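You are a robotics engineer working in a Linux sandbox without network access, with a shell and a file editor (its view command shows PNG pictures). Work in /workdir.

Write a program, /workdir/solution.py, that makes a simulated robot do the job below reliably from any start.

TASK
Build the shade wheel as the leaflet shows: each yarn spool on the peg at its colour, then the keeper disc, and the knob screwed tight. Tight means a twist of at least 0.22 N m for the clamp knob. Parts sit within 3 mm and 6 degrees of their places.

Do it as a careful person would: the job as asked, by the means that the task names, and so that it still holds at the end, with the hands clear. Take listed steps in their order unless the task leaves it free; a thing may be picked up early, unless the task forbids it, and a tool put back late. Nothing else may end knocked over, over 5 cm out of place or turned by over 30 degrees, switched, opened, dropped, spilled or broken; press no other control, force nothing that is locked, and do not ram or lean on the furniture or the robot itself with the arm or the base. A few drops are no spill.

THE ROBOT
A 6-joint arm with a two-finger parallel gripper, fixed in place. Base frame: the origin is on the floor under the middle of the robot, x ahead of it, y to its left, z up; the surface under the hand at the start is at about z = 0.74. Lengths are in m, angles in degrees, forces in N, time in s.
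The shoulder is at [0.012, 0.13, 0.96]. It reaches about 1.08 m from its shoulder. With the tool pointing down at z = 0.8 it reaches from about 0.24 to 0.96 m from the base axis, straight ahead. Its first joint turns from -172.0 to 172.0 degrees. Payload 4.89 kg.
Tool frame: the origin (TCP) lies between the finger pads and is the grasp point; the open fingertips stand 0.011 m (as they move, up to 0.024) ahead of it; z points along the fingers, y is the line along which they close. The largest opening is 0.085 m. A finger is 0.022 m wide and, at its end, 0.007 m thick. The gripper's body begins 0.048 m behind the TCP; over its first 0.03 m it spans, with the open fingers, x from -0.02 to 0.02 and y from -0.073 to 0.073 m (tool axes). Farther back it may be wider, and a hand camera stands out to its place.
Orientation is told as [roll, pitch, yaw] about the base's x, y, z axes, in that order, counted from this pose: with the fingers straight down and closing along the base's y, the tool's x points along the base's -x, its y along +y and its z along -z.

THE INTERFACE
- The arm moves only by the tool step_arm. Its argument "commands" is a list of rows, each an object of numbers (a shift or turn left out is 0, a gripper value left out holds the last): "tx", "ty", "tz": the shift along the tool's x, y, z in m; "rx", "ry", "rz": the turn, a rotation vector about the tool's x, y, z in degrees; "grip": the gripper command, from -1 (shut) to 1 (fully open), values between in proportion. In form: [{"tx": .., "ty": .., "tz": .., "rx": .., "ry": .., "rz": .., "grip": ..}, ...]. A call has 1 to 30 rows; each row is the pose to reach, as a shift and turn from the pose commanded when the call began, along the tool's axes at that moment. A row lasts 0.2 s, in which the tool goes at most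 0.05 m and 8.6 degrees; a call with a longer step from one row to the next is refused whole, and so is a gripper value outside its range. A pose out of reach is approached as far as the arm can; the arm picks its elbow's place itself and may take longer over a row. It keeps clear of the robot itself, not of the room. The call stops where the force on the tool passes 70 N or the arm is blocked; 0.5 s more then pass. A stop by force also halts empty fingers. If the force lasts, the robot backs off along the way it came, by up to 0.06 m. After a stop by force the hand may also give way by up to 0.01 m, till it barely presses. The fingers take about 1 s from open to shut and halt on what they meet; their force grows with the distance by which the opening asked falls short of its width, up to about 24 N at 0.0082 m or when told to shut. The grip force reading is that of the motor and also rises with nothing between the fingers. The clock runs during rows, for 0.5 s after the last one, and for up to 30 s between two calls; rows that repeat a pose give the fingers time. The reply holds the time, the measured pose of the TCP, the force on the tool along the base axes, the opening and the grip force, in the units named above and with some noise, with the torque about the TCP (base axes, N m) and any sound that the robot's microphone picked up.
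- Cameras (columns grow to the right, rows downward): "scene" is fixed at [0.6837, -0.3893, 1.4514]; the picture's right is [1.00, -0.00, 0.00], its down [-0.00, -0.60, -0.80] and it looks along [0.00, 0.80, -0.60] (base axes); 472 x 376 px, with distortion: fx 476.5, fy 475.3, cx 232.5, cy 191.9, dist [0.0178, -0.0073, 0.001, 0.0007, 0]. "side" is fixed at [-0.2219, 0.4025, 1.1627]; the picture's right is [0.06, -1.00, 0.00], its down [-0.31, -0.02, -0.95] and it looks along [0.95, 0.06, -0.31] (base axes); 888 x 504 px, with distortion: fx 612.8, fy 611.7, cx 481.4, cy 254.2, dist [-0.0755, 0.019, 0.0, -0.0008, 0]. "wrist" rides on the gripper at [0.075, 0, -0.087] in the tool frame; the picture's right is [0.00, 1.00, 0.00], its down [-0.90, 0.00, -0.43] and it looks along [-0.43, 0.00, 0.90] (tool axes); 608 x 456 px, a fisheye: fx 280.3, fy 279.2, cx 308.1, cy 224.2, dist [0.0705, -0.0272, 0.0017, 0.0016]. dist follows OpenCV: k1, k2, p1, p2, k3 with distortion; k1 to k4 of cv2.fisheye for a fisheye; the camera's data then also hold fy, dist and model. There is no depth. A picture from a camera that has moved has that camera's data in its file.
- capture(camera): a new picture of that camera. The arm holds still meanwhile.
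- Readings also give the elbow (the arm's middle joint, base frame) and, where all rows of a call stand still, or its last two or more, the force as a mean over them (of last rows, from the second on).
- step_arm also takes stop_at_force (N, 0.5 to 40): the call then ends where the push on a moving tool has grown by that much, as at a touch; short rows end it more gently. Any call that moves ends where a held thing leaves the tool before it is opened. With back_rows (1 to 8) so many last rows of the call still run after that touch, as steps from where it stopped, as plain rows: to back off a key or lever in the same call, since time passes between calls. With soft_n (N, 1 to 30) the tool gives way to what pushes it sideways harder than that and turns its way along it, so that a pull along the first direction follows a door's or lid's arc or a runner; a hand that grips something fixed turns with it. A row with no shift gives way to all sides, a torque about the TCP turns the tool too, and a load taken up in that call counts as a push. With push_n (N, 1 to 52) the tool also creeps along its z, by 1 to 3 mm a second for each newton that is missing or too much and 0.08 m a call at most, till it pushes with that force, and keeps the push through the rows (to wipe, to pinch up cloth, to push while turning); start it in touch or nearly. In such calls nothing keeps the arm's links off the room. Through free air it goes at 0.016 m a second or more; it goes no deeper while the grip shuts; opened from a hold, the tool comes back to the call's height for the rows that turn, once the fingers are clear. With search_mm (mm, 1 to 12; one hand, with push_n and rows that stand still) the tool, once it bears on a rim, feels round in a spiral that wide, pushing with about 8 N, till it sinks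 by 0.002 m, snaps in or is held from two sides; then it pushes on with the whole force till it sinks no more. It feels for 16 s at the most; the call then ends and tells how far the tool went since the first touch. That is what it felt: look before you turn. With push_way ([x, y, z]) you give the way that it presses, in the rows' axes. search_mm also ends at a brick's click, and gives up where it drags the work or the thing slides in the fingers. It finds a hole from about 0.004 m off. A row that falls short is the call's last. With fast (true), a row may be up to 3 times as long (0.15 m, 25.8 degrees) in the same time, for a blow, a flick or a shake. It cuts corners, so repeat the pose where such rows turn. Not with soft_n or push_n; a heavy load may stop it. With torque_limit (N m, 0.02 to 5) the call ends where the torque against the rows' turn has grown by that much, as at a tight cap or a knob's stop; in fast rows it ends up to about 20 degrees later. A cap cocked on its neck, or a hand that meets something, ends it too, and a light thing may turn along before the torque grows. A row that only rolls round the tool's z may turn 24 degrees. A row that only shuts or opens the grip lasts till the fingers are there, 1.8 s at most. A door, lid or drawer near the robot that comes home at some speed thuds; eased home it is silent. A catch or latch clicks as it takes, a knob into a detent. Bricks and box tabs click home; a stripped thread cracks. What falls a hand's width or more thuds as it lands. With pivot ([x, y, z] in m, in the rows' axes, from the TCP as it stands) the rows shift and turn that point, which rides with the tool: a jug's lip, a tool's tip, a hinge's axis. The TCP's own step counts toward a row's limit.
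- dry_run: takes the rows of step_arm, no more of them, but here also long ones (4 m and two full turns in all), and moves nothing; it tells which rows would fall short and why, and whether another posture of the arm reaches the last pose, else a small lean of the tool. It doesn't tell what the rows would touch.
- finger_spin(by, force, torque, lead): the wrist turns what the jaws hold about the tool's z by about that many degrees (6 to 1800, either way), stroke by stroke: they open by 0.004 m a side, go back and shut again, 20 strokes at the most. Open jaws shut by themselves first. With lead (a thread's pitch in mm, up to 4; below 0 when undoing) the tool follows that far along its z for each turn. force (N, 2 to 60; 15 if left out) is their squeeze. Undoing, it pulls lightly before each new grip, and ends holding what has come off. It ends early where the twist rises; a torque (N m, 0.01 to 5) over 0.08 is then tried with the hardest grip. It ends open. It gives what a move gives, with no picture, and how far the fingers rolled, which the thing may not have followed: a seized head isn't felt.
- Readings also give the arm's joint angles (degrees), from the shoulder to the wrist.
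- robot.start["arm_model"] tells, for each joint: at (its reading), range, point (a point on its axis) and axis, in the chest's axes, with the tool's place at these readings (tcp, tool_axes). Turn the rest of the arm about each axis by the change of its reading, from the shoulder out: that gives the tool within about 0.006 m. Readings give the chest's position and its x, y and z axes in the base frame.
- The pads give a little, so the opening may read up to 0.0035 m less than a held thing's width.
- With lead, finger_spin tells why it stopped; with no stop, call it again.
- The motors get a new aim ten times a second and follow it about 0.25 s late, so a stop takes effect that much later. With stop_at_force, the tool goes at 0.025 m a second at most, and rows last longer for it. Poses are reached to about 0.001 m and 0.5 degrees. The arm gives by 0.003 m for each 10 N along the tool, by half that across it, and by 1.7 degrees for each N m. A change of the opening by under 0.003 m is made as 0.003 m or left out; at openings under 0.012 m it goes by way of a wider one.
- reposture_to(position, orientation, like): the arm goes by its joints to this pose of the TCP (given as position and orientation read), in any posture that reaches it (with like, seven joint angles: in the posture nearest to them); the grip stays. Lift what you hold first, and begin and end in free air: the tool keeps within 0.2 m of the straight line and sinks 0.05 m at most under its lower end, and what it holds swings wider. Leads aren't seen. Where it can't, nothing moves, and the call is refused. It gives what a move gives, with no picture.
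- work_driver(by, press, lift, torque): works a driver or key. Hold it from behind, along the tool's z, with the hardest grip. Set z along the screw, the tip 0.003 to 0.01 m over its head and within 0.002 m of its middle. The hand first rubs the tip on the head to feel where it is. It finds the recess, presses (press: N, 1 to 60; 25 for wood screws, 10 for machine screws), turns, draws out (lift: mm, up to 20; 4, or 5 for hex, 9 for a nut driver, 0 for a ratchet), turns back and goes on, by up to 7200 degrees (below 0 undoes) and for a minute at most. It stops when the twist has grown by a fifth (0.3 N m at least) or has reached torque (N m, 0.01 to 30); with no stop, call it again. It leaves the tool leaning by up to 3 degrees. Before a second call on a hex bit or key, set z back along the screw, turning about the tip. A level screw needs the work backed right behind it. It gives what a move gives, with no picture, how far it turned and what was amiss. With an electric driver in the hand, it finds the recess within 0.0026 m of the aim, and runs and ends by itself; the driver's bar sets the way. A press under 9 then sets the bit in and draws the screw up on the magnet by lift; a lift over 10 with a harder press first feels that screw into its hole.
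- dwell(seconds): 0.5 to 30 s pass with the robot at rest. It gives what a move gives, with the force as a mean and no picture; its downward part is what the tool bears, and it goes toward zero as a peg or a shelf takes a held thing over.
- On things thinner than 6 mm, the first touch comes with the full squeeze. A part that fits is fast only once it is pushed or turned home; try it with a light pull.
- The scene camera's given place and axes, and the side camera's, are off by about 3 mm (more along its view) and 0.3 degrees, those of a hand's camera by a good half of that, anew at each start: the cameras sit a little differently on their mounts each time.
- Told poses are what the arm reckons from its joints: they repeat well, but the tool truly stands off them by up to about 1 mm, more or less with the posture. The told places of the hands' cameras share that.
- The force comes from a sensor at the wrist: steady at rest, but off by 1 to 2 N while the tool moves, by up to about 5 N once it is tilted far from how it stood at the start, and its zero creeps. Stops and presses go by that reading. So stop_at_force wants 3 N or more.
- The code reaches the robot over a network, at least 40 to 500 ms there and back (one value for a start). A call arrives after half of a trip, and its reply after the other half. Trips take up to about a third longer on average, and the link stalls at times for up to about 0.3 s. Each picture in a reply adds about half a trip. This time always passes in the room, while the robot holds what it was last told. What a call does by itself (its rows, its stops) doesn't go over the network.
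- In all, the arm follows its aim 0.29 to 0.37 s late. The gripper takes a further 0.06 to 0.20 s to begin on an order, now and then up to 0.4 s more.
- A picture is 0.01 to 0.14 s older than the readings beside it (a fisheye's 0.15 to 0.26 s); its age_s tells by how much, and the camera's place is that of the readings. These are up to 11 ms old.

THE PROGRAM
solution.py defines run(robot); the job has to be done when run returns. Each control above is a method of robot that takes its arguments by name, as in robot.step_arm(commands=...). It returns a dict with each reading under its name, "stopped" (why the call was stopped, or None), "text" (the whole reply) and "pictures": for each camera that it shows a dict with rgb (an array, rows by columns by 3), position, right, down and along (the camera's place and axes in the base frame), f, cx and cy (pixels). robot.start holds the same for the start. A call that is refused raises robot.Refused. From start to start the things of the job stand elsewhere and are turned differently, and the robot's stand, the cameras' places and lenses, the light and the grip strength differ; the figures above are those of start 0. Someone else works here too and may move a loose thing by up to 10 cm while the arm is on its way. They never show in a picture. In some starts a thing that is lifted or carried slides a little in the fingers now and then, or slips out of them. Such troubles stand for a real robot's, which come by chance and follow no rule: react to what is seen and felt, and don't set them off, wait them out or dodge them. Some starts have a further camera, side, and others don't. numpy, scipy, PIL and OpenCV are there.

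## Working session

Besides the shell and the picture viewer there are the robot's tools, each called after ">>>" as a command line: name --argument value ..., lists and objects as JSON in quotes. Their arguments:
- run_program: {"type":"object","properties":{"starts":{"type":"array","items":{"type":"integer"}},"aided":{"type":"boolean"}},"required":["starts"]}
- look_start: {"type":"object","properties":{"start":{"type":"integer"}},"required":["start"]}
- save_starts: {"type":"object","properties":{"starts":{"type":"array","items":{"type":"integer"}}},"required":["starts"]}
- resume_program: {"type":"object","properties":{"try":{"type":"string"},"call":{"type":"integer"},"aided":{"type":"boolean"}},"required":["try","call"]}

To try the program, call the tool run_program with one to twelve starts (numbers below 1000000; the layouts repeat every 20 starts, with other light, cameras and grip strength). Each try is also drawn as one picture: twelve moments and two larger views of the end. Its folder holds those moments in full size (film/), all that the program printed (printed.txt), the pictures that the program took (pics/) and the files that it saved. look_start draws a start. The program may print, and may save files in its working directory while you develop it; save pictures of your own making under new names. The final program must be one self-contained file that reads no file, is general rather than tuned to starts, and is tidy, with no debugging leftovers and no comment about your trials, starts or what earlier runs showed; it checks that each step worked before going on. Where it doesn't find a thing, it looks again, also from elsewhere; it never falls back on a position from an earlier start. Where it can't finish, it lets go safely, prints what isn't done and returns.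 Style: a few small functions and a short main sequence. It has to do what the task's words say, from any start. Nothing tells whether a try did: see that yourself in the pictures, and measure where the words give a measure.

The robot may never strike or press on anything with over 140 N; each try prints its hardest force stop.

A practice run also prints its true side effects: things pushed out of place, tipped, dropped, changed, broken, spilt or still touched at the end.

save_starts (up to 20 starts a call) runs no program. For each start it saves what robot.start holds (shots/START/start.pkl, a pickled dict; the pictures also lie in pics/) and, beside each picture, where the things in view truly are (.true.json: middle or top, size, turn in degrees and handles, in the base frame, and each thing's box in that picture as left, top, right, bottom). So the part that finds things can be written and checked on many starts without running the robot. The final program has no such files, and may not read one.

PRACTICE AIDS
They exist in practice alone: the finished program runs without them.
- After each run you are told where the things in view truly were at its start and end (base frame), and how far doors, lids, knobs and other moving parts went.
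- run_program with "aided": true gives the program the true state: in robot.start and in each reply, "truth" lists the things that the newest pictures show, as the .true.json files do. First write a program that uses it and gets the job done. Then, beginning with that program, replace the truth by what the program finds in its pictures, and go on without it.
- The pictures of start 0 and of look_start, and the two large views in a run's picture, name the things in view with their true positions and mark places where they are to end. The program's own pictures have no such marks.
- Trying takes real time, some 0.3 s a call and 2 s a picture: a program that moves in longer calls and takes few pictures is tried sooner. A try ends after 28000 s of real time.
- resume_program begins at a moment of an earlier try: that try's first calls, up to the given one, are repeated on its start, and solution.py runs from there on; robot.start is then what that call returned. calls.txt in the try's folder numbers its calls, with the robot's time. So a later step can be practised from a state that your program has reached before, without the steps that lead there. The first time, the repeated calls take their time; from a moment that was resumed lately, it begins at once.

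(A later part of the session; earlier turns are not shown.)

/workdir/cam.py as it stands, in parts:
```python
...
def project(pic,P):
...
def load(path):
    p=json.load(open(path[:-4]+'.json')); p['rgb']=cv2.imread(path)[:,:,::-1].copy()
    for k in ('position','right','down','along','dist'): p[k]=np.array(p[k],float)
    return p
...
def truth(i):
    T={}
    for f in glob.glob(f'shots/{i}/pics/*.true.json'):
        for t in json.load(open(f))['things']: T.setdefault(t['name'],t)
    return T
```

View /workdir/v/a.png

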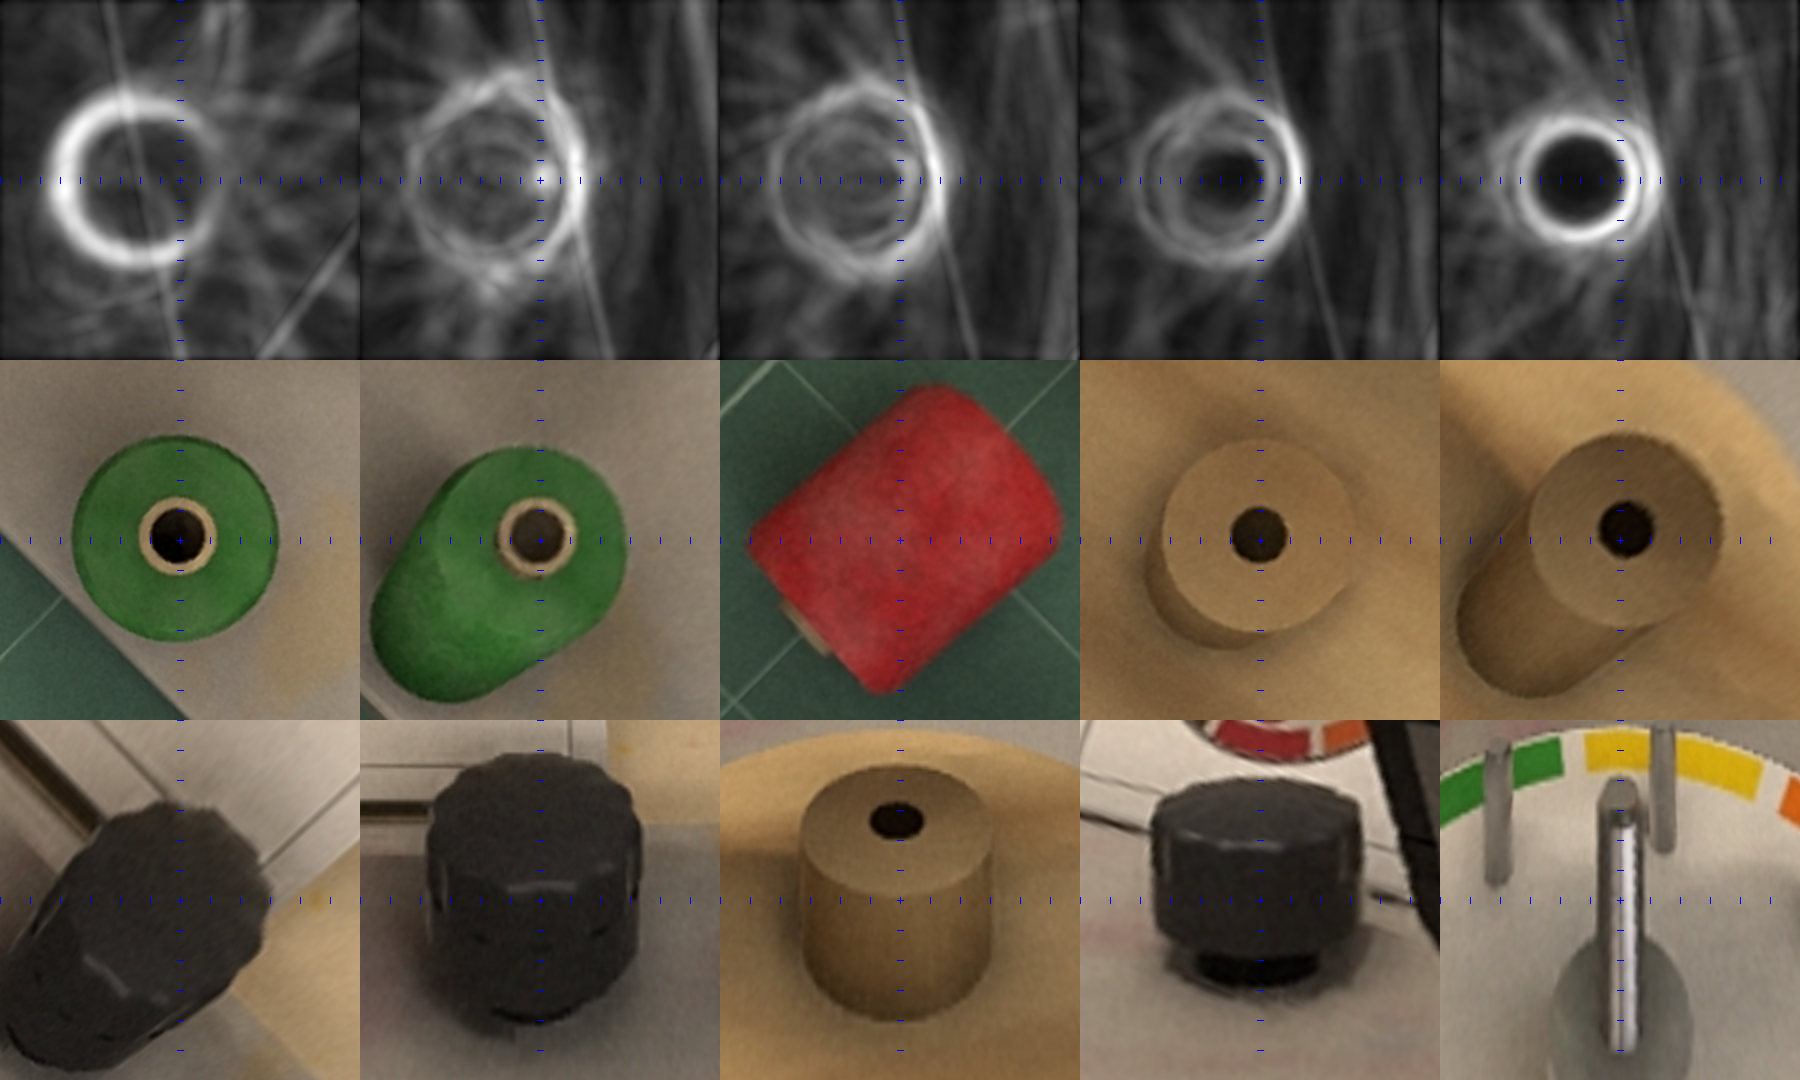

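```bash
cd /workdir
cat > solution.py <<'E'
import numpy as np, cv2, pickle
from scipy.spatial.transform import Rotation as Rot
R0=np.diag([-1.,1,-1])
def rot(yaw=0,pitch=0,roll=0): return Rot.from_euler('xyz',[roll,pitch,yaw],degrees=True).as_matrix()@R0
class Arm:
    def __init__(s,robot):
        s.r=robot; s.last=robot.start; s.sync()
    def sync(s):
        s.p=np.array(s.last['position']); o=s.last['orientation']; s.R=rot(o[2],o[1],o[0])
    def move(s,p,R=None,grip=None,step=0.045,**kw):
        R=s.R if R is None else R
        p=np.array(p,float)
        while True:
            d=s.R.T@(p-s.p); w=Rot.from_matrix(s.R.T@R).as_rotvec(degrees=True)
            n=max(1,int(np.ceil(max(np.linalg.norm(d)/step,np.linalg.norm(w)/8))))
            m=min(n,30)
            rows=[]
            for i in range(1,m+1):
                row=dict(zip(('tx','ty','tz','rx','ry','rz'),map(float,np.r_[d,w]*i/n)))
                if grip is not None: row['grip']=grip
                rows.append(row)
            s.last=s.r.step_arm(commands=rows,**kw)
            s.p=s.p+s.R@d*m/n; s.R=s.R@Rot.from_rotvec(w*m/n,degrees=True).as_matrix()
            if s.last['stopped']: s.sync(); break
            if m==n: break
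        return s.last
def run(robot):
    a=Arm(robot); out=[]
    def show(n,r): print(n,r['clock'],np.round(a.p,4),r['position'],r['orientation'],r['ft_force'],r['moment'],r['grip_width'],r['grip_force'],r['stopped'],{k:v for k,v in r.items() if k not in robot.start and 'allow' not in k})
    def shot(name):
        r=robot.dwell(seconds=0.5)
        c=robot.capture(camera='wrist'); out.append((name,c['pictures']['wrist'],r,c['truth']))
        pickle.dump(out,open('explore.pkl','wb'))
        return {t['name']:t for t in c['truth']}
    T={t['name']:t for t in robot.start['truth']}
    W=np.array(T['wheel base']['centre'])*[1,1,0]; wy=T['wheel base']['yaw']
    up=lambda p,z: np.array([p[0],p[1],z])
    for yaw,z in ((45,1.05),(-35,0.9),(45,0.9),(125,0.9)):
        a.move(up(W,z),rot(yaw)); shot(f'wheel{yaw}_{z}')
    for k,c in enumerate('red orange yellow green teal blue purple pink brown'.split()):
        S=np.array(T[c+' yarn spool']['centre'])
        a.move(up(S,0.91),rot(45),grip=0.3); shot(c+'_high'); a.move(S+[0,0,0.06]); shot(c+'_pre')
        a.move(S+[0,0,0.0135]); show('shut',a.move(a.p,grip=-1)); a.move(up(S,0.91))
        ang=wy-90+40*k; P=W+0.07*np.array([np.cos(np.radians(ang)),np.sin(np.radians(ang)),0])
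        yaw=(ang+90-35+90)%180-90+35
        P=P+[0,0,0] if k<5 else P+[(0.001,0,0),(0,0.002,0),(-0.003,0,0),(0,-0.0015,0)][k-5]
        a.move(up(P,0.91),rot(yaw)); a.move(up(P,0.854)); shot(c+'_hover')
        r=a.move(up(P,0.806),step=0.005,stop_at_force=6); show(c,r)
        if r['position'][2]>0.815:
            r=a.last=robot.step_arm(commands=[{}]*3,push_n=10,search_mm=5); a.sync(); show('search',r)
        show('open',a.move(a.p,grip=0.1)); a.move(up(a.p,0.91),rot(yaw)); t=shot(c+'_after').get(c+' yarn spool'); print('    ',t,P); a.sync()
    S=np.array(T['keeper disc']['centre'])
    a.move(up(S,0.91),rot(30),grip=0.3); shot('disc_high'); a.move(S+[0,0,0.06]); shot('disc_pre')
    a.move(up(S,0.779)); show('shut',a.move(a.p,grip=-1)); a.move(up(S,0.92)); shot('disc_lift')
    a.move(up(W,0.92),rot(45)); a.move(up(W,0.895)); shot('disc_hover')
    r=a.move(up(W,0.845),step=0.005,stop_at_force=6); show('disc',r)
    if r['position'][2]>0.855:
        r=a.last=robot.step_arm(commands=[{}]*3,push_n=10,search_mm=5); a.sync(); show('search',r)
    show('open',a.move(a.p,grip=0.3)); a.move(up(a.p,0.93),rot(45)); print(shot('disc_after').get('keeper disc')); a.sync()
    S=np.array(T['clamp knob']['centre'])
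    a.move(up(S,0.91),rot(45),grip=0.3); shot('knob_high'); a.move(S+[0,0,0.06]); shot('knob_pre')
    a.move(up(S,0.778)); show('shut',a.move(a.p,grip=-1)); a.move(up(S,0.92)); shot('knob_lift')
    a.move(up(W,0.92),rot(45)); a.move(up(W,0.895)); shot('knob_hover')
    r=a.move(up(W,0.86),step=0.005,stop_at_force=5); show('knob',r); print(shot('knob_on').get('clamp knob'))
E
```

```text
(no output)
```

>>> run_program --starts '[1]' --aided true

```text
start 1: the program ran to its end; ended at 292 s after 216 calls; force stops 0; side effects: wheel knob is still touched; picture: runs/004_start1/film.png
truly, at the start (base frame, m): wheel base middle [0.514, 0.398, 0.803], turned -44.0 degrees; red yarn spool middle [0.337, 0.485, 0.771], turned 135.0 degrees; orange yarn spool middle [0.726, 0.136, 0.771], turned 124.0 degrees; yellow yarn spool middle [0.363, 0.711, 0.771], turned -125.0 degrees; green yarn spool middle [0.561, 0.216, 0.771], turned 155.0 degrees; teal yarn spool middle [0.199, 0.436, 0.762], turned 162.0 degrees; blue yarn spool middle [0.456, 0.616, 0.771], turned -52.0 degrees; purple yarn spool middle [0.634, 0.277, 0.771], turned -149.0 degrees; pink yarn spool middle [0.313, 0.575, 0.771], turned -14.0 degrees; brown yarn spool middle [0.4, 0.549, 0.771], turned 135.0 degrees; keeper disc middle [0.782, 0.238, 0.76], turned 135.0 degrees; clamp knob middle [0.729, 0.354, 0.762], turned 135.0 degrees; yarn board middle [0.535, 0.414, 0.744], turned -45.0 degrees
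truly, at the end (base frame, m): wheel base middle [0.514, 0.396, 0.803], turned -43.0 degrees; red yarn spool middle [0.466, 0.346, 0.795], turned 46.0 degrees; orange yarn spool middle [0.51, 0.326, 0.795], turned 75.0 degrees; yellow yarn spool middle [0.556, 0.34, 0.795], turned -133.0 degrees; green yarn spool middle [0.583, 0.38, 0.795], turned -175.0 degrees; teal yarn spool middle [0.577, 0.427, 0.795], turned -127.0 degrees; blue yarn spool middle [0.542, 0.46, 0.795], turned -122.0 degrees; purple yarn spool middle [0.494, 0.463, 0.795], turned -179.0 degrees; pink yarn spool middle [0.456, 0.435, 0.795], turned -3.0 degrees; brown yarn spool middle [0.445, 0.388, 0.795], turned -174.0 degrees; keeper disc middle [0.514, 0.397, 0.83], turned 158.0 degrees; clamp knob middle [0.514, 0.397, 0.87], turned 135.0 degrees; yarn board middle [0.535, 0.413, 0.744], turned -45.0 degrees; shade wheel leaflet middle [0.725, 0.604, 0.873], turned -45.0 degrees
0] [0.01, -0.02, 0.02] 0.036 33.6 None {'mean force': [-0.11, -0.19, 0.07]}
brown 248.0 [0.4442 0.3895 0.8085] [0.4442, 0.3895, 0.8085] [-0.1, 0.1, 95.9] [0.0, -0.7, 0.4] [0.11, 0.0, 0.01] 0.036 32.5 stopped in row 10: the force on the tool changed by as much as was asked; the commanded pose now lies on the row's line, as far along as the tool got {'stopped in row 10': "the force on the tool changed by as much as was asked; the commanded pose now lies on the row's line, as far along as the tool got"}
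open 249.3 [0.4442 0.3895 0.8085] [0.4442, 0.3895, 0.8085] [-0.1, 0.1, 95.9] [-0.2, -0.5, 0.3] [0.08, -0.02, 0.01] 0.0468 0.0 None {'mean force': [-0.15, -0.59, 0.17]}
     {'name': 'brown yarn spool', 'centre': [0.445, 0.388, 0.795], 'size': [0.036, 0.036, 0.045], 'yaw': -174.0, 'tilt': 0, 'foot_top_z': [0.773, 0.818]} [0.44438347 0.38918301 0.        ]
shut 260.5 [0.782 0.238 0.779] [0.7824, 0.2382, 0.7798] [0.2, 0.1, 30.0] [-0.4, -0.2, 0.6] [0.02, -0.03, 0.01] 0.0308 33.1 None {'mean force': [-0.28, -0.18, 0.51]}
disc 270.7 [0.5143 0.3983 0.8502] [0.5143, 0.3983, 0.8502] [-0.1, -0.2, 44.8] [0.4, -0.9, 1.1] [0.13, 0.06, 0.01] 0.0296 32.7 stopped in row 11: the force on the tool changed by as much as was asked; the commanded pose now lies on the row's line, as far along as the tool got {'stopped in row 11': "the force on the tool changed by as much as was asked; the commanded pose now lies on the row's line, as far along as the tool got"}
open 272.2 [0.5143 0.3983 0.8502] [0.5143, 0.3983, 0.8502] [-0.1, -0.2, 44.8] [0.4, -1.0, 0.4] [0.12, 0.06, 0.02] 0.0556 0.1 None {'mean force': [0.36, -1.09, 0.58]}
{'name': 'keeper disc', 'centre': [0.514, 0.397, 0.83], 'size': [0.124, 0.124, 0.023], 'yaw': 158.0, 'tilt': 0, 'foot_top_z': [0.819, 0.842]}
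shut 282.4 [0.729 0.354 0.778] [0.7297, 0.3537, 0.7785] [0.0, 0.0, 44.8] [-0.1, -0.2, 0.8] [0.05, 0.0, 0.01] 0.036 32.4 None {'mean force': [-0.24, -0.11, 0.59]}
knob 290.6 [0.5141 0.398  0.8857] [0.5141, 0.398, 0.8857] [0.0, 0.1, 44.8] [-0.2, -0.1, 0.1] [0.01, -0.02, -0.01] 0.036 32.7 stopped in row 4: the force on the tool changed by as much as was asked; the commanded pose now lies on the row's line, as far along as the tool got {'stopped in row 4': "the force on the tool changed by as much as was asked; the commanded pose now lies on the row's line, as far along as the tool got"}
{'name': 'clamp knob', 'centre': [0.514, 0.397, 0.87], 'size': [0.036, 0.036, 0.027], 'yaw': 135.0, 'tilt': 1, 'foot_top_z': [0.856, 0.884]}
```

```bash
cd /workdir; grep -v '^shut\|^open' runs/004_start1/printed.txt | cut -c1-170 | sed 's/stopped in row.*/STOP/' ; grep '^search' runs/004_start1/printed.txt | cut -c100-600; tail -4 runs/004_start1/calls.txt; cat > /tmp/g.py <<'E'
import sys; sys.path.insert(0,'/workdir')
from cam import *
E={n:p for n,p,r,t in pickle.load(open('runs/004_start1/explore.pkl','rb'))}
ims=[]
for n in ['wheel45_1.05','red_hover','teal_high','pink_hover','brown_after','disc_hover','disc_after','knob_pre','knob_hover']:
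    im=E[n]['rgb'][:,:,::-1].copy(); cv2.putText(im,n,(5,15),0,0.5,(0,255,255),1); ims.append(im)
cv2.imwrite('v/a.png',np.vstack([np.hstack(ims[i:i+3]) for i in (0,3,6)]))
E
python3 /tmp/g.py
```

```text
red 34.7 [0.4656 0.3477 0.8081] [0.4656, 0.3477, 0.8081] [0.0, -0.1, -43.7] [-0.4, 0.1, 0.3] [-0.03, -0.01, 0.01] 0.036 31.5 STOP
     {'name': 'red yarn spool', 'centre': [0.466, 0.347, 0.795], 'size': [0.036, 0.036, 0.045], 'yaw': 46.0, 'tilt': 0, 'foot_top_z': [0.773, 0.818]} [0.46537391 0.347646
orange 55.9 [0.5094 0.3271 0.8433] [0.5094, 0.3271, 0.8433] [0.1, 0.2, -4.2] [0.7, 0.2, 0.8] [-0.02, 0.09, 0.02] 0.0352 33.1 STOP
search 63.1 [0.5073 0.3282 0.8074] [0.5073, 0.3282, 0.8074] [0.2, 0.1, -4.1] [-0.1, -0.5, 0.8] [0.0, -0.04, 0.03] 0.0352 32.2 STOP
     {'name': 'orange yarn spool', 'centre': [0.509, 0.328, 0.795], 'size': [0.036, 0.036, 0.045], 'yaw': 75.0, 'tilt': 0, 'foot_top_z': [0.773, 0.818]} [0.50911705 0.328
yellow 87.5 [0.5551 0.3414 0.806 ] [0.555, 0.3412, 0.8065] [-0.3, 0.3, 36.1] [0.0, -0.3, 1.5] [0.02, 0.06, 0.02] 0.0352 32.9 None {}
     {'name': 'yellow yarn spool', 'centre': [0.556, 0.341, 0.795], 'size': [0.036, 0.036, 0.045], 'yaw': -134.0, 'tilt': 0, 'foot_top_z': [0.773, 0.818]} [0.55514497 0.3
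green 106.8 [0.5819 0.3811 0.806 ] [0.582, 0.3816, 0.8087] [0.1, -0.1, 76.0] [-1.3, -1.2, 4.8] [0.07, 0.07, 0.03] 0.0352 32.6 None {}
     {'name': 'green yarn spool', 'centre': [0.583, 0.382, 0.795], 'size': [0.036, 0.036, 0.045], 'yaw': -175.0, 'tilt': 0, 'foot_top_z': [0.773, 0.818]} [0.5819207  0.38
teal 129.6 [0.5768 0.4287 0.8078] [0.5768, 0.4287, 0.8078] [0.0, 0.0, 115.8] [-0.3, 1.2, 0.2] [-0.04, -0.02, 0.02] 0.036 31.7 STOP
     {'name': 'teal yarn spool', 'centre': [0.577, 0.429, 0.795], 'size': [0.036, 0.036, 0.045], 'yaw': -127.0, 'tilt': 0, 'foot_top_z': [0.773, 0.818]} [0.57691558 0.428
blue 149.9 [0.5431 0.4621 0.8428] [0.5431, 0.4621, 0.8428] [-0.1, 0.2, -24.0] [-1.7, -0.1, -1.0] [-0.02, 0.05, 0.0] 0.0356 32.4 STOP
search 163.3 [0.5421 0.4614 0.8087] [0.5421, 0.4614, 0.8087] [0.4, 0.0, -24.0] [0.7, 1.2, 0.1] [0.02, 0.1, 0.01] 0.0356 32.2 STOP
     {'name': 'blue yarn spool', 'centre': [0.542, 0.462, 0.795], 'size': [0.036, 0.036, 0.045], 'yaw': -122.0, 'tilt': 0, 'foot_top_z': [0.773, 0.818]} [0.54347157 0.461
purple 182.8 [0.4948 0.4663 0.8417] [0.4948, 0.4663, 0.8417] [0.1, -0.1, 16.2] [-0.2, -0.6, -1.3] [0.0, 0.02, 0.0] 0.0348 32.3 STOP
search 201.1 [0.4939 0.4633 0.8081] [0.4939, 0.4633, 0.8081] [0.1, -0.5, 15.3] [1.1, 1.4, -0.2] [-0.06, 0.08, -0.01] 0.0348 32.9 STOP
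     {'name': 'purple yarn spool', 'centre': [0.494, 0.463, 0.795], 'size': [0.036, 0.036, 0.045], 'yaw': -179.0, 'tilt': 0, 'foot_top_z': [0.773, 0.818]} [0.49470539 0.4
pink 220.0 [0.4531 0.4373 0.845 ] [0.4531, 0.4373, 0.845] [0.2, 0.0, 56.2] [0.2, 0.4, 1.2] [-0.03, 0.02, 0.02] 0.036 32.8 STOP
search 227.9 [0.4556 0.4353 0.8089] [0.4556, 0.4353, 0.8089] [0.4, 0.2, 56.2] [-0.1, -0.7, 0.4] [0.11, 0.0, 0.01] 0.036 32.8 STOP
     {'name': 'pink yarn spool', 'centre': [0.456, 0.435, 0.795], 'size': [0.036, 0.036, 0.045], 'yaw': -3.0, 'tilt': 0, 'foot_top_z': [0.773, 0.818]} [0.45296737 0.43714
brown 248.0 [0.4442 0.3895 0.8085] [0.4442, 0.3895, 0.8085] [-0.1, 0.1, 95.9] [0.0, -0.7, 0.4] [0.11, 0.0, 0.01] 0.036 32.5 STOP
     {'name': 'brown yarn spool', 'centre': [0.445, 0.388, 0.795], 'size': [0.036, 0.036, 0.045], 'yaw': -174.0, 'tilt': 0, 'foot_top_z': [0.773, 0.818]} [0.44438347 0.38
disc 270.7 [0.5143 0.3983 0.8502] [0.5143, 0.3983, 0.8502] [-0.1, -0.2, 44.8] [0.4, -0.9, 1.1] [0.13, 0.06, 0.01] 0.0296 32.7 STOP
{'name': 'keeper disc', 'centre': [0.514, 0.397, 0.83], 'size': [0.124, 0.124, 0.023], 'yaw': 158.0, 'tilt': 0, 'foot_top_z': [0.819, 0.842]}
knob 290.6 [0.5141 0.398  0.8857] [0.5141, 0.398, 0.8857] [0.0, 0.1, 44.8] [-0.2, -0.1, 0.1] [0.01, -0.02, -0.01] 0.036 32.7 STOP
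{'name': 'clamp knob', 'centre': [0.514, 0.397, 0.87], 'size': [0.036, 0.036, 0.027], 'yaw': 135.0, 'tilt': 1, 'foot_top_z': [0.856, 0.884]}
, -0.04, 0.03] 0.0352 32.2 stopped in row 3: it sank and bears again, or is held from two sides; the commanded pose is now the measured one {'mean force': [-0.19, -0.51, 5.24], 'the tool went since the first touch': [-0.0023, 0.0011, -0.0359], 'stopped in row 3': 'it sank and bears again, or is held from two sides; the commanded pose is now the measured one'}
2, 0.1, 0.01] 0.0356 32.2 stopped in row 3: it sank and bears again, or is held from two sides; the commanded pose is now the measured one {'mean force': [-2.77, 0.59, 4.54], 'the tool went since the first touch': [-0.001, -0.0006, 0.0001], 'stopped in row 3': 'it sank and bears again, or is held from two sides; the commanded pose is now the measured one'}
.06, 0.08, -0.01] 0.0348 32.9 stopped in row 3: it sank and bears again, or is held from two sides; the commanded pose is now the measured one {'mean force': [-0.43, -2.35, 5.28], 'the tool went since the first touch': [-0.0009, -0.0033, 0.0], 'stopped in row 3': 'it sank and bears again, or is held from two sides; the commanded pose is now the measured one'}
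11, 0.0, 0.01] 0.036 32.8 stopped in row 3: it sank and bears again, or is held from two sides; the commanded pose is now the measured one {'mean force': [-0.49, -0.32, 5.85], 'the tool went since the first touch': [0.0026, -0.0023, -0.0359], 'stopped in row 3': 'it sank and bears again, or is held from two sides; the commanded pose is now the measured one'}
213 289.0 s capture
214 290.6 s step_arm
215 291.6 s dwell
216 291.7 s capture
```

View /workdir/v/a.png

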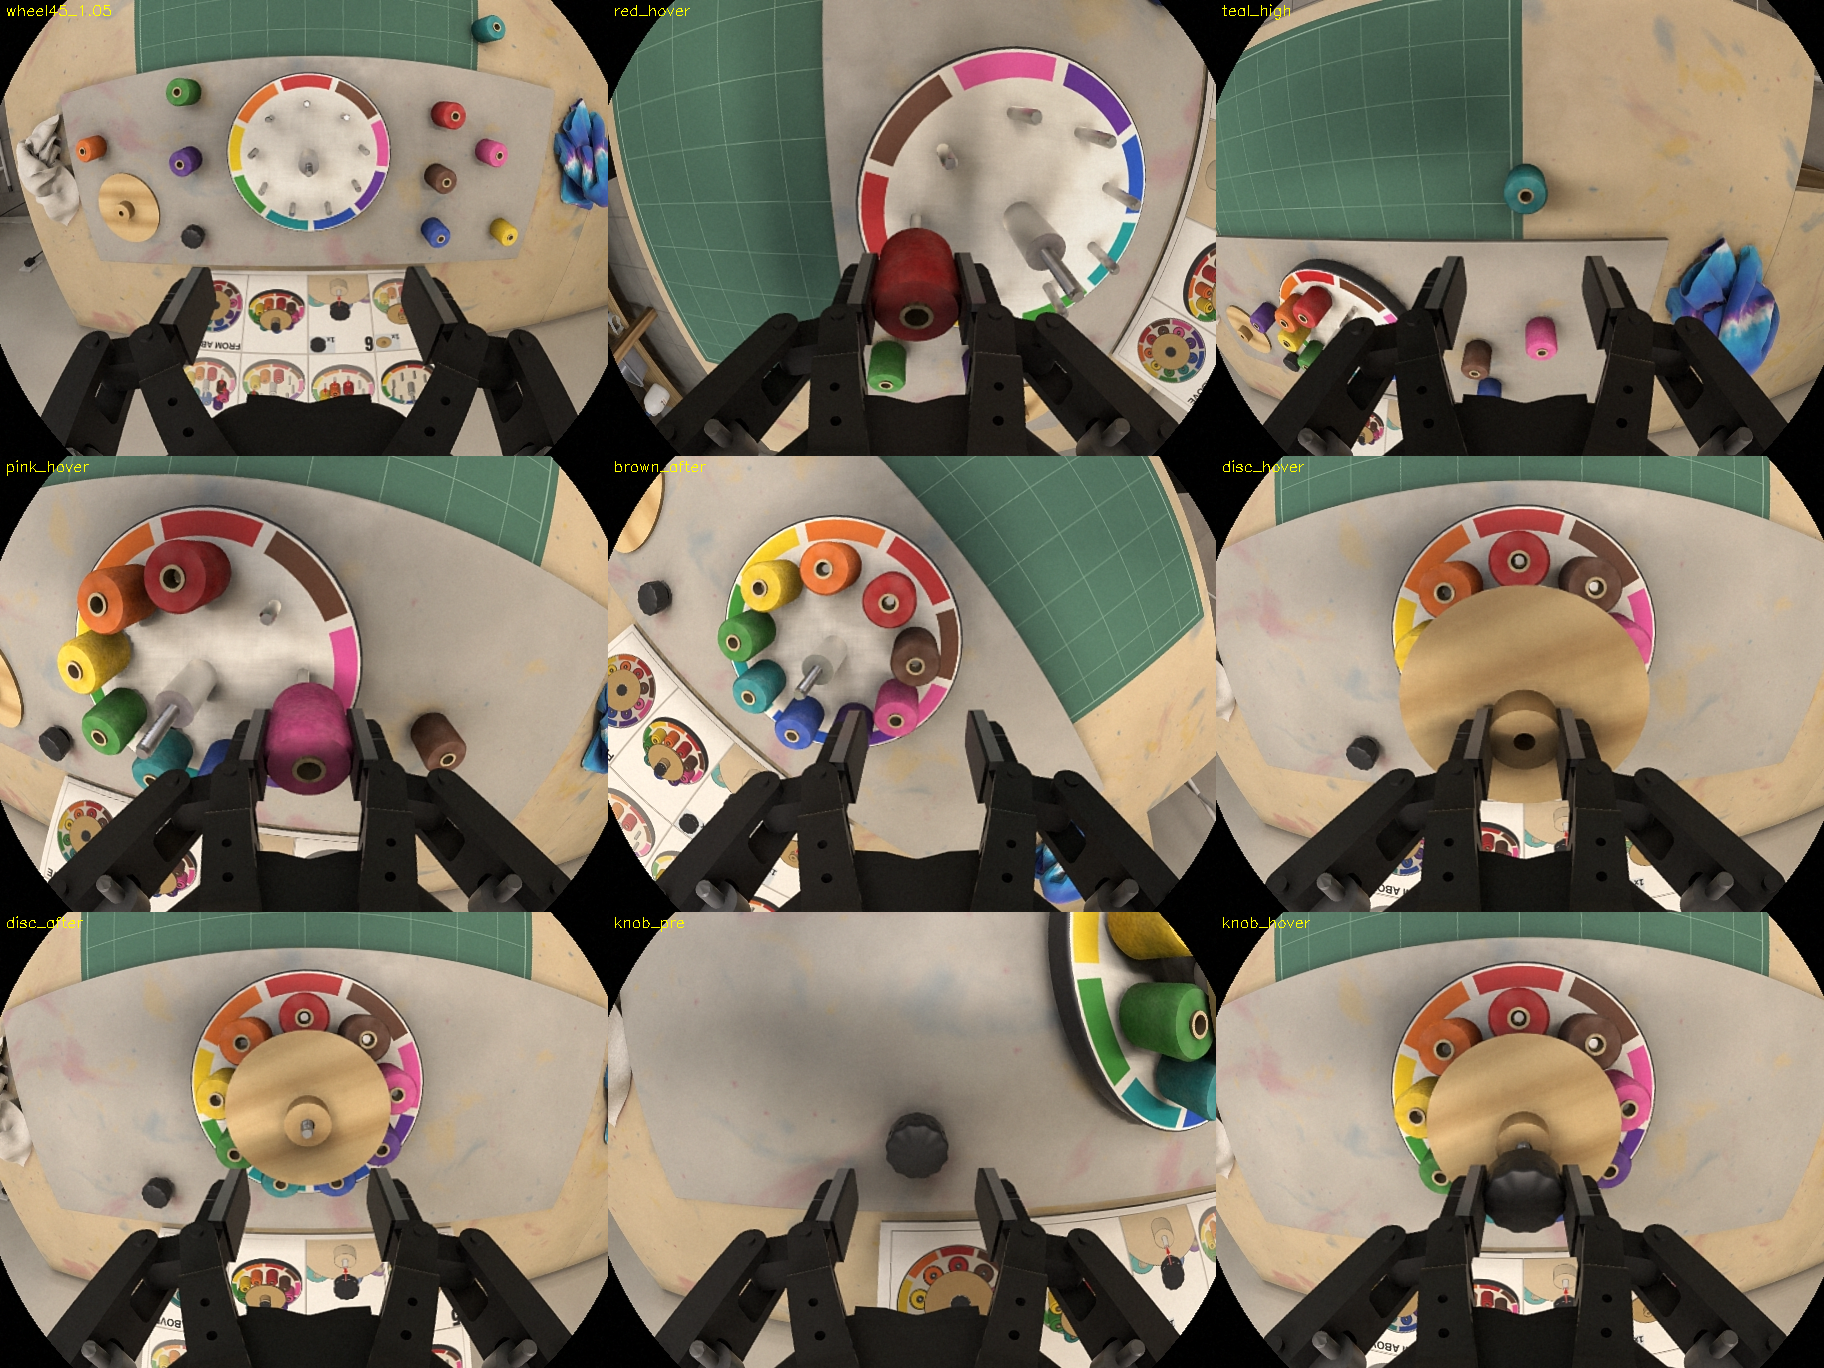

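```bash
cd /workdir
python3 - <<'E'
s=open('solution.py').read()
i=s.index('def run(robot)')
open('armlib.py','w').write(s[:i])
open('solution.py','w').write(s[:i]+'''
def run(robot):
    a=Arm(robot) if 'position' in robot.start else None
    def show(n,r): print(n,r['clock'],r['position'],r['orientation'],r['ft_force'],r['moment'],r['grip_width'],r['grip_force'],r['stopped'],{k:v for k,v in r.items() if k not in ('stopped','text','clock','position','orientation','ft_force','moment','grip_width','grip_force','joint angles','elbow','chest position','chest axes','truth','pictures')})
    def look():
        c=robot.capture(camera='wrist'); print('    ',[(t['name'],t['centre'],t['yaw'],t['tilt'],t['foot_top_z'],{k:v for k,v in t.items() if k not in ('name','centre','size','yaw','tilt','foot_top_z','box')}) for t in c['truth'] if t['name'] in ('clamp knob','wheel base','keeper disc')])
    show('push',robot.step_arm(commands=[{}]*5,push_n=5)); look()
    show('turn',robot.step_arm(commands=[{'rz':20*i} for i in range(1,8)],push_n=5,torque_limit=0.15)); look()
    for i in range(5):
        r=robot.finger_spin(by=720,lead=1.25,torque=0.3); show('spin',r); look()
        if 'tight' in r['text'] or 'twist' in r['text']: break
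''')
E
```

```text
(no output)
```

>>> resume_program --try "004_start1" --call 215 --aided true

```text
start 1: the program ran to its end; ended at 466 s after 10 calls; force stops 0; side effects: none; picture: runs/005_start1/film.png
truly, at the start (base frame, m): wheel base middle [0.514, 0.398, 0.803], turned -44.0 degrees; red yarn spool middle [0.337, 0.485, 0.771], turned 135.0 degrees; orange yarn spool middle [0.726, 0.136, 0.771], turned 124.0 degrees; yellow yarn spool middle [0.363, 0.711, 0.771], turned -125.0 degrees; green yarn spool middle [0.561, 0.216, 0.771], turned 155.0 degrees; teal yarn spool middle [0.199, 0.436, 0.762], turned 162.0 degrees; blue yarn spool middle [0.456, 0.616, 0.771], turned -52.0 degrees; purple yarn spool middle [0.634, 0.277, 0.771], turned -149.0 degrees; pink yarn spool middle [0.313, 0.575, 0.771], turned -14.0 degrees; brown yarn spool middle [0.4, 0.549, 0.771], turned 135.0 degrees; keeper disc middle [0.782, 0.238, 0.76], turned 135.0 degrees; clamp knob middle [0.729, 0.354, 0.762], turned 135.0 degrees; yarn board middle [0.535, 0.414, 0.744], turned -45.0 degrees
truly, at the end (base frame, m): wheel base middle [0.514, 0.397, 0.803], turned -43.0 degrees; red yarn spool middle [0.466, 0.346, 0.795], turned 46.0 degrees; orange yarn spool middle [0.51, 0.327, 0.795], turned 75.0 degrees; yellow yarn spool middle [0.556, 0.34, 0.795], turned -133.0 degrees; green yarn spool middle [0.583, 0.381, 0.795], turned -175.0 degrees; teal yarn spool middle [0.577, 0.427, 0.795], turned -127.0 degrees; blue yarn spool middle [0.542, 0.46, 0.795], turned -122.0 degrees; purple yarn spool middle [0.494, 0.463, 0.795], turned -179.0 degrees; pink yarn spool middle [0.456, 0.435, 0.795], turned -3.0 degrees; brown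 yarn spool middle [0.445, 0.388, 0.795], turned -174.0 degrees; keeper disc middle [0.514, 0.397, 0.83], turned 158.0 degrees; clamp knob middle [0.514, 0.397, 0.855], turned 122.0 degrees; yarn board middle [0.535, 0.413, 0.744], turned -45.0 degrees; shade wheel leaflet middle [0.725, 0.604, 0.873], turned -45.0 degrees
push 293.3 [0.5144, 0.3974, 0.8791] [0.0, 0.1, 44.8] [0.0, -1.9, 3.5] [-0.01, 0.1, 0.0] 0.036 32.4 None {'mean force': [-0.18, -1.11, 1.5], "joints allow a turn about the tool's z of": [190.0, -150.0]}
     [('wheel base', [0.514, 0.396, 0.803], -43.0, 0, [0.749, 0.857], {}), ('keeper disc', [0.514, 0.397, 0.83], 158.0, 0, [0.819, 0.842], {}), ('clamp knob', [0.514, 0.396, 0.863], 135.0, 0, [0.849, 0.876], {})]
turn 295.6 [0.5137, 0.3961, 0.8785] [0.0, -0.3, -94.8] [-1.2, -7.7, 6.1] [0.0, 0.3, 0.04] 0.036 32.5 None {"joints allow a turn about the tool's z of": [50.0, -290.0]}
     [('wheel base', [0.514, 0.396, 0.803], -43.0, 0, [0.749, 0.857], {}), ('keeper disc', [0.514, 0.397, 0.83], 158.0, 0, [0.819, 0.842], {}), ('clamp knob', [0.514, 0.396, 0.862], -4.0, 0, [0.849, 0.876], {})]
spin 350.0 [0.5137, 0.397, 0.8768] [0.2, -0.1, -95.1] [0.1, -0.6, 0.1] [0.08, 0.02, 0.0] 0.054 0.1 None {'mean force': [0.17, -0.49, -0.02], 'fingers rolled': 720.0, 'strokes': 5}
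     [('wheel base', [0.514, 0.397, 0.803], -43.0, 0, [0.749, 0.857], {}), ('keeper disc', [0.514, 0.397, 0.83], 158.0, 0, [0.819, 0.842], {}), ('clamp knob', [0.514, 0.397, 0.86], -4.0, 0, [0.846, 0.873], {})]
spin 403.8 [0.5135, 0.397, 0.8753] [0.4, -0.8, -94.3] [0.1, -0.4, 0.2] [0.06, 0.03, -0.01] 0.054 0.0 None {'mean force': [0.21, -0.24, 0.01], 'fingers rolled': 720.0, 'strokes': 5}
     [('wheel base', [0.514, 0.397, 0.803], -43.0, 0, [0.749, 0.857], {}), ('keeper disc', [0.514, 0.397, 0.83], 158.0, 0, [0.819, 0.842], {}), ('clamp knob', [0.514, 0.397, 0.857], -3.0, 0, [0.844, 0.871], {})]
spin 465.6 [0.5141, 0.3972, 0.8741] [-1.0, -0.3, 17.1] [0.5, -0.2, 0.0] [0.04, 0.09, -0.01] 0.054 0.1 the twist at the wrist rose to the torque asked for {'mean force': [0.6, -0.06, 0.02], 'fingers rolled': 591.0, 'strokes': 6}
     [('wheel base', [0.514, 0.397, 0.803], -43.0, 0, [0.749, 0.857], {}), ('keeper disc', [0.514, 0.397, 0.83], 158.0, 0, [0.819, 0.842], {}), ('clamp knob', [0.514, 0.397, 0.855], 122.0, 0, [0.842, 0.869], {})]
```

```bash
cd /workdir; cat runs/005_start1/calls.txt | tail -12; cat armlib.py > solution.py; cat >> solution.py <<'E'
def run(robot):
    def show(n,r): print(n,r['clock'],r['position'],r['orientation'],r['ft_force'],r['moment'],r['grip_width'],r['stopped'],[k for k in r if 'sound' in k or 'heard' in k])
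    def look():
        c=robot.capture(camera='wrist'); print('    ',[(t['name'],t['centre'],t['yaw']) for t in c['truth'] if t['name'] in ('clamp knob','wheel base','keeper disc')])
    show('rest',robot.dwell(seconds=1))
    show('shut',robot.step_arm(commands=[{'grip':-1}])); look()
    for i in range(22):
        r=robot.step_arm(commands=[{'rz':1 if i<8 else 4},{'rz':1 if i<8 else 4}]); print(i,r['orientation'][2],r['moment'][2],r['text'].split('\n')[-1][:60] if 'crack' in r['text'] else '')
        if i%4==3: look()
''')
E
sed -i '$d' solution.py
```

```text
214 290.6 s step_arm
215 291.6 s dwell
216 293.3 s step_arm
217 293.4 s capture
218 295.6 s step_arm
219 295.6 s capture
220 350.0 s finger_spin
221 350.1 s capture
222 403.8 s finger_spin
223 403.9 s capture
224 465.6 s finger_spin
225 465.6 s capture
```

>>> resume_program --try "005_start1" --call 224 --aided true

```text
start 1: the program ran to its end; ended at 494 s after 30 calls; force stops 0; side effects: wheel knob is still touched; picture: runs/006_start1/film.png
truly, at the start (base frame, m): wheel base middle [0.514, 0.398, 0.803], turned -44.0 degrees; red yarn spool middle [0.337, 0.485, 0.771], turned 135.0 degrees; orange yarn spool middle [0.726, 0.136, 0.771], turned 124.0 degrees; yellow yarn spool middle [0.363, 0.711, 0.771], turned -125.0 degrees; green yarn spool middle [0.561, 0.216, 0.771], turned 155.0 degrees; teal yarn spool middle [0.199, 0.436, 0.762], turned 162.0 degrees; blue yarn spool middle [0.456, 0.616, 0.771], turned -52.0 degrees; purple yarn spool middle [0.634, 0.277, 0.771], turned -149.0 degrees; pink yarn spool middle [0.313, 0.575, 0.771], turned -14.0 degrees; brown yarn spool middle [0.4, 0.549, 0.771], turned 135.0 degrees; keeper disc middle [0.782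, 0.238, 0.76], turned 135.0 degrees; clamp knob middle [0.729, 0.354, 0.762], turned 135.0 degrees; yarn board middle [0.535, 0.414, 0.744], turned -45.0 degrees
truly, at the end (base frame, m): wheel base middle [0.514, 0.397, 0.803], turned -44.0 degrees; red yarn spool middle [0.466, 0.346, 0.795], turned 46.0 degrees; orange yarn spool middle [0.509, 0.327, 0.795], turned 75.0 degrees; yellow yarn spool middle [0.556, 0.34, 0.795], turned -134.0 degrees; green yarn spool middle [0.583, 0.38, 0.795], turned -175.0 degrees; teal yarn spool middle [0.577, 0.427, 0.795], turned -127.0 degrees; blue yarn spool middle [0.542, 0.46, 0.795], turned -122.0 degrees; purple yarn spool middle [0.494, 0.463, 0.795], turned -179.0 degrees; pink yarn spool middle [0.456, 0.435, 0.795], turned -3.0 degrees; brown yarn spool middle [0.445, 0.388, 0.795], turned -174.0 degrees; keeper disc middle [0.514, 0.397, 0.83], turned 158.0 degrees; clamp knob middle [0.514, 0.397, 0.855], turned 105.0 degrees; yarn board middle [0.535, 0.413, 0.744], turned -45.0 degrees; shade wheel leaflet middle [0.725, 0.604, 0.873], turned -45.0 degrees
rest 467.1 [0.5138, 0.3971, 0.8742] [-1.0, -0.3, 17.1] [0.5, 0.0, 0.1] [-0.01, 0.09, 0.0] 0.054 None []
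shut 468.4 [0.5138, 0.3971, 0.8743] [-1.0, -0.3, 17.1] [0.6, -0.1, 0.2] [0.04, -0.02, -0.02] 0.0356 None []
     [('wheel base', [0.514, 0.397, 0.803], -43.0), ('keeper disc', [0.514, 0.397, 0.83], 158.0), ('clamp knob', [0.514, 0.397, 0.855], 122.0)]
0 16.8 0.28 
1 15.7 0.23 
2 14.9 0.35 
3 13.8 0.3 
     [('wheel base', [0.514, 0.397, 0.803], -44.0), ('keeper disc', [0.514, 0.397, 0.83], 158.0), ('clamp knob', [0.514, 0.397, 0.855], 119.0)]
4 12.7 0.31 
5 12.0 0.36 
6 10.8 0.31 
7 9.8 0.38 
     [('wheel base', [0.514, 0.397, 0.803], -44.0), ('keeper disc', [0.514, 0.397, 0.83], 158.0), ('clamp knob', [0.514, 0.397, 0.855], 118.0)]
8 6.1 0.38 
9 2.1 0.47 
10 -1.8 0.44 
11 -5.5 0.62 
     [('wheel base', [0.514, 0.397, 0.803], -44.0), ('keeper disc', [0.514, 0.397, 0.83], 158.0), ('clamp knob', [0.514, 0.397, 0.855], 108.0)]
12 -9.9 0.39 
13 -13.7 0.56 
14 -17.8 0.54 
15 -21.6 0.51 
     [('wheel base', [0.514, 0.397, 0.803], -44.0), ('keeper disc', [0.514, 0.397, 0.83], 158.0), ('clamp knob', [0.514, 0.397, 0.855], 106.0)]
16 -26.0 0.48 
17 -30.0 0.36 
18 -34.3 0.23 
19 -38.1 0.25 
     [('wheel base', [0.514, 0.397, 0.803], -44.0), ('keeper disc', [0.514, 0.397, 0.83], 158.0), ('clamp knob', [0.514, 0.397, 0.855], 106.0)]
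20 -42.4 0.23 
21 -46.0 0.28
```

```bash
cd /workdir
cat > /tmp/c.py <<'E'
import sys; sys.path.insert(0,'/workdir')
from cam import *
def lc(c): c=np.asarray(c,float)+8; return np.array([np.log(c[0]/c[1]),np.log(c[2]/c[1])])
def samp(pic,P):
    uv=project(pic,P).reshape(-1,2).round().astype(int); ok=(uv[:,0]>=0)&(uv[:,0]<608)&(uv[:,1]>=0)&(uv[:,1]<262)
    if ok.mean()<0.9: return None
    return np.median(pic['rgb'][uv[ok,1],uv[ok,0]],0)
a=np.linspace(0,6.28,40); ring=np.c_[np.cos(a),np.sin(a),0*a]
out={}
def add(tag,pic,T):
    if 'wheel base' not in T: return
    W=np.array(T['wheel base']['centre']); W[2]=0.773
    w=samp(pic,W+0.045*ring[np.argsort(project(pic,W+0.045*ring)[:,1])[:16]])
    if w is None: return
    print(tag,w,lc(w).round(2),end=' | ')
    for n,t in T.items():
        if 'spool' in n or 'disc' in n or 'knob' in n:
            c=samp(pic,np.array(t['centre'])+ring*(0.04 if 'disc' in n else 0.013))
            if c is not None: out.setdefault(n,[]).append(np.r_[lc(c)-lc(w),c.max()/w.max()])
    if 'yarn board' in T:
        t=T['yarn board']; y=np.radians(t['yaw']); u=np.array([np.cos(y),np.sin(y),0]); v=np.array([-u[1],u[0],0]); B=np.array(t['centre'])
        for n,P in (('mat',B-0.27*v+0.05*ring),('table',B-0.22*v-0.31*u+0.03*ring),('board',B+0.17*u-0.09*v+0.04*ring)):
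            c=samp(pic,P)
            if c is not None: out.setdefault(n,[]).append(np.r_[lc(c)-lc(w),c.max()/w.max()])
    print('median',lc(np.median(pic['rgb'][:260,100:500].reshape(-1,3),0)).round(2))
for i in range(20):
    s=pickle.load(open(f'shots/{i}/start.pkl','rb')); add(i,s['pictures']['wrist'],truth(i))
for n,p,r,t in pickle.load(open('runs/004_start1/explore.pkl','rb'))[::3]: add(n,p,{x['name']:x for x in t})
for n,p,r in pickle.load(open('runs/003_start8/explore.pkl','rb'))[:5]: add(n,p,truth(8))
for n,v in out.items():
    v=np.array(v); print(n,len(v),np.median(v,0).round(2),np.percentile(v,10,axis=0).round(2),np.percentile(v,90,axis=0).round(2))
E
python3 /tmp/c.py
```

```text
0 [237.  219.5 190. ] [ 0.07 -0.14] | median [ 0.06 -0.21]
1 [254. 244. 228.] [ 0.04 -0.07] | median [ 0.1 -0.1]
3 [233. 213. 190.] [ 0.09 -0.11] | median [ 0.1  -0.15]
8 [206.  190.5 168.5] [ 0.08 -0.12] | median [ 0.09 -0.13]
10 [238.5 222.  197. ] [ 0.07 -0.12] | median [ 0.1  -0.15]
16 [200.  188.  170.5] [ 0.06 -0.09] | median [ 0.09 -0.14]
18 [222.  216.5 200. ] [ 0.02 -0.08] | median [ 0.03 -0.11]
wheel45_1.05 [205.  193.  179.5] [ 0.06 -0.07] | median [ 0.09 -0.11]
wheel125_0.9 [202.5 192.  179.5] [ 0.05 -0.06] | median [ 0.08 -0.1 ]
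red_hover [205.  189.5 172. ] [ 0.08 -0.09] | median [ 0.11 -0.09]
yellow_after [209.5 185.5 170. ] [ 0.12 -0.08] | median [ 0.12 -0.1 ]
green_hover [152.5 127.5 108.5] [ 0.17 -0.15] | median [ 0.12 -0.1 ]
blue_high [225.  206.5 186. ] [ 0.08 -0.1 ] | median [ 0.09 -0.09]
blue_after [217.5 203.5 187.5] [ 0.06 -0.08] | median [ 0.1  -0.12]
purple_hover [120. 110.  96.] [ 0.08 -0.13] | median [ 0.1  -0.11]
brown_high [161. 141. 128.] [ 0.13 -0.09] | median [ 0.08 -0.1 ]
brown_after [170.5 143.  127.5] [ 0.17 -0.11] | median [ 0.11 -0.18]
disc_lift [50.  24.  10.5] [ 0.59 -0.55] | median [ 0.08 -0.1 ]
knob_high [196.5 158.5 106. ] [ 0.21 -0.38] | median [ 0.08 -0.11]
knob_hover [186.5 152.5 105. ] [ 0.19 -0.35] | median [ 0.13 -0.24]
wheel45_1.0 [186.5 173.  155. ] [ 0.07 -0.1 ] | median [ 0.1  -0.11]
wheel45_0.9 [197.  182.5 165.5] [ 0.07 -0.09] | median [ 0.1 -0.1]
wheel-35_0.9 [186.  172.5 154.5] [ 0.07 -0.11] | median [ 0.09 -0.11]
wheel125_0.9 [194. 178. 160.] [ 0.08 -0.1 ] | median [ 0.1  -0.12]
wheel_obl [188.  173.5 154. ] [ 0.08 -0.11] | median [ 0.1  -0.12]
red yarn spool 14 [0.86 0.02 0.72] [ 0.77 -0.03  0.58] [0.93 0.08 0.83]
yellow yarn spool 16 [ 0.13 -0.92  0.79] [ 0.01 -1.09  0.67] [ 0.18 -0.77  1.08]
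green yarn spool 17 [-0.5  -0.53  0.47] [-0.59 -0.62  0.4 ] [-0.36 -0.16  0.75]
teal yarn spool 14 [-0.67  0.04  0.44] [-0.75 -0.    0.38] [-0.5   0.28  0.57]
blue yarn spool 12 [-0.25  0.59  0.55] [-0.31  0.53  0.47] [-0.21  0.61  0.64]
pink yarn spool 16 [0.71 0.41 0.81] [0.31 0.24 0.73] [0.81 0.48 1.03]
brown yarn spool 17 [ 0.25 -0.13  0.42] [ 0.14 -0.16  0.36] [ 0.3  -0.05  0.62]
mat 10 [-0.36 -0.1   0.51] [-0.37 -0.11  0.44] [-0.34 -0.09  0.55]
table 5 [ 0.09 -0.15  0.86] [-0.08 -0.16  0.34] [0.1  0.15 0.94]
orange yarn spool 14 [ 0.55 -0.5   0.78] [ 0.44 -0.57  0.58] [ 0.63 -0.37  1.  ]
board 9 [ 0.02 -0.02  0.79] [-0.07 -0.04  0.69] [0.02 0.05 1.02]
purple yarn spool 11 [0.26 0.6  0.46] [0.04 0.05 0.37] [0.32 0.66 0.96]
clamp knob 10 [-0.01  0.04  0.25] [-0.21  0.01  0.21] [0.01 0.36 0.41]
keeper disc 6 [ 0.07 -0.22  1.08] [-0.1  -0.28  0.53] [0.14 0.14 1.28]
```

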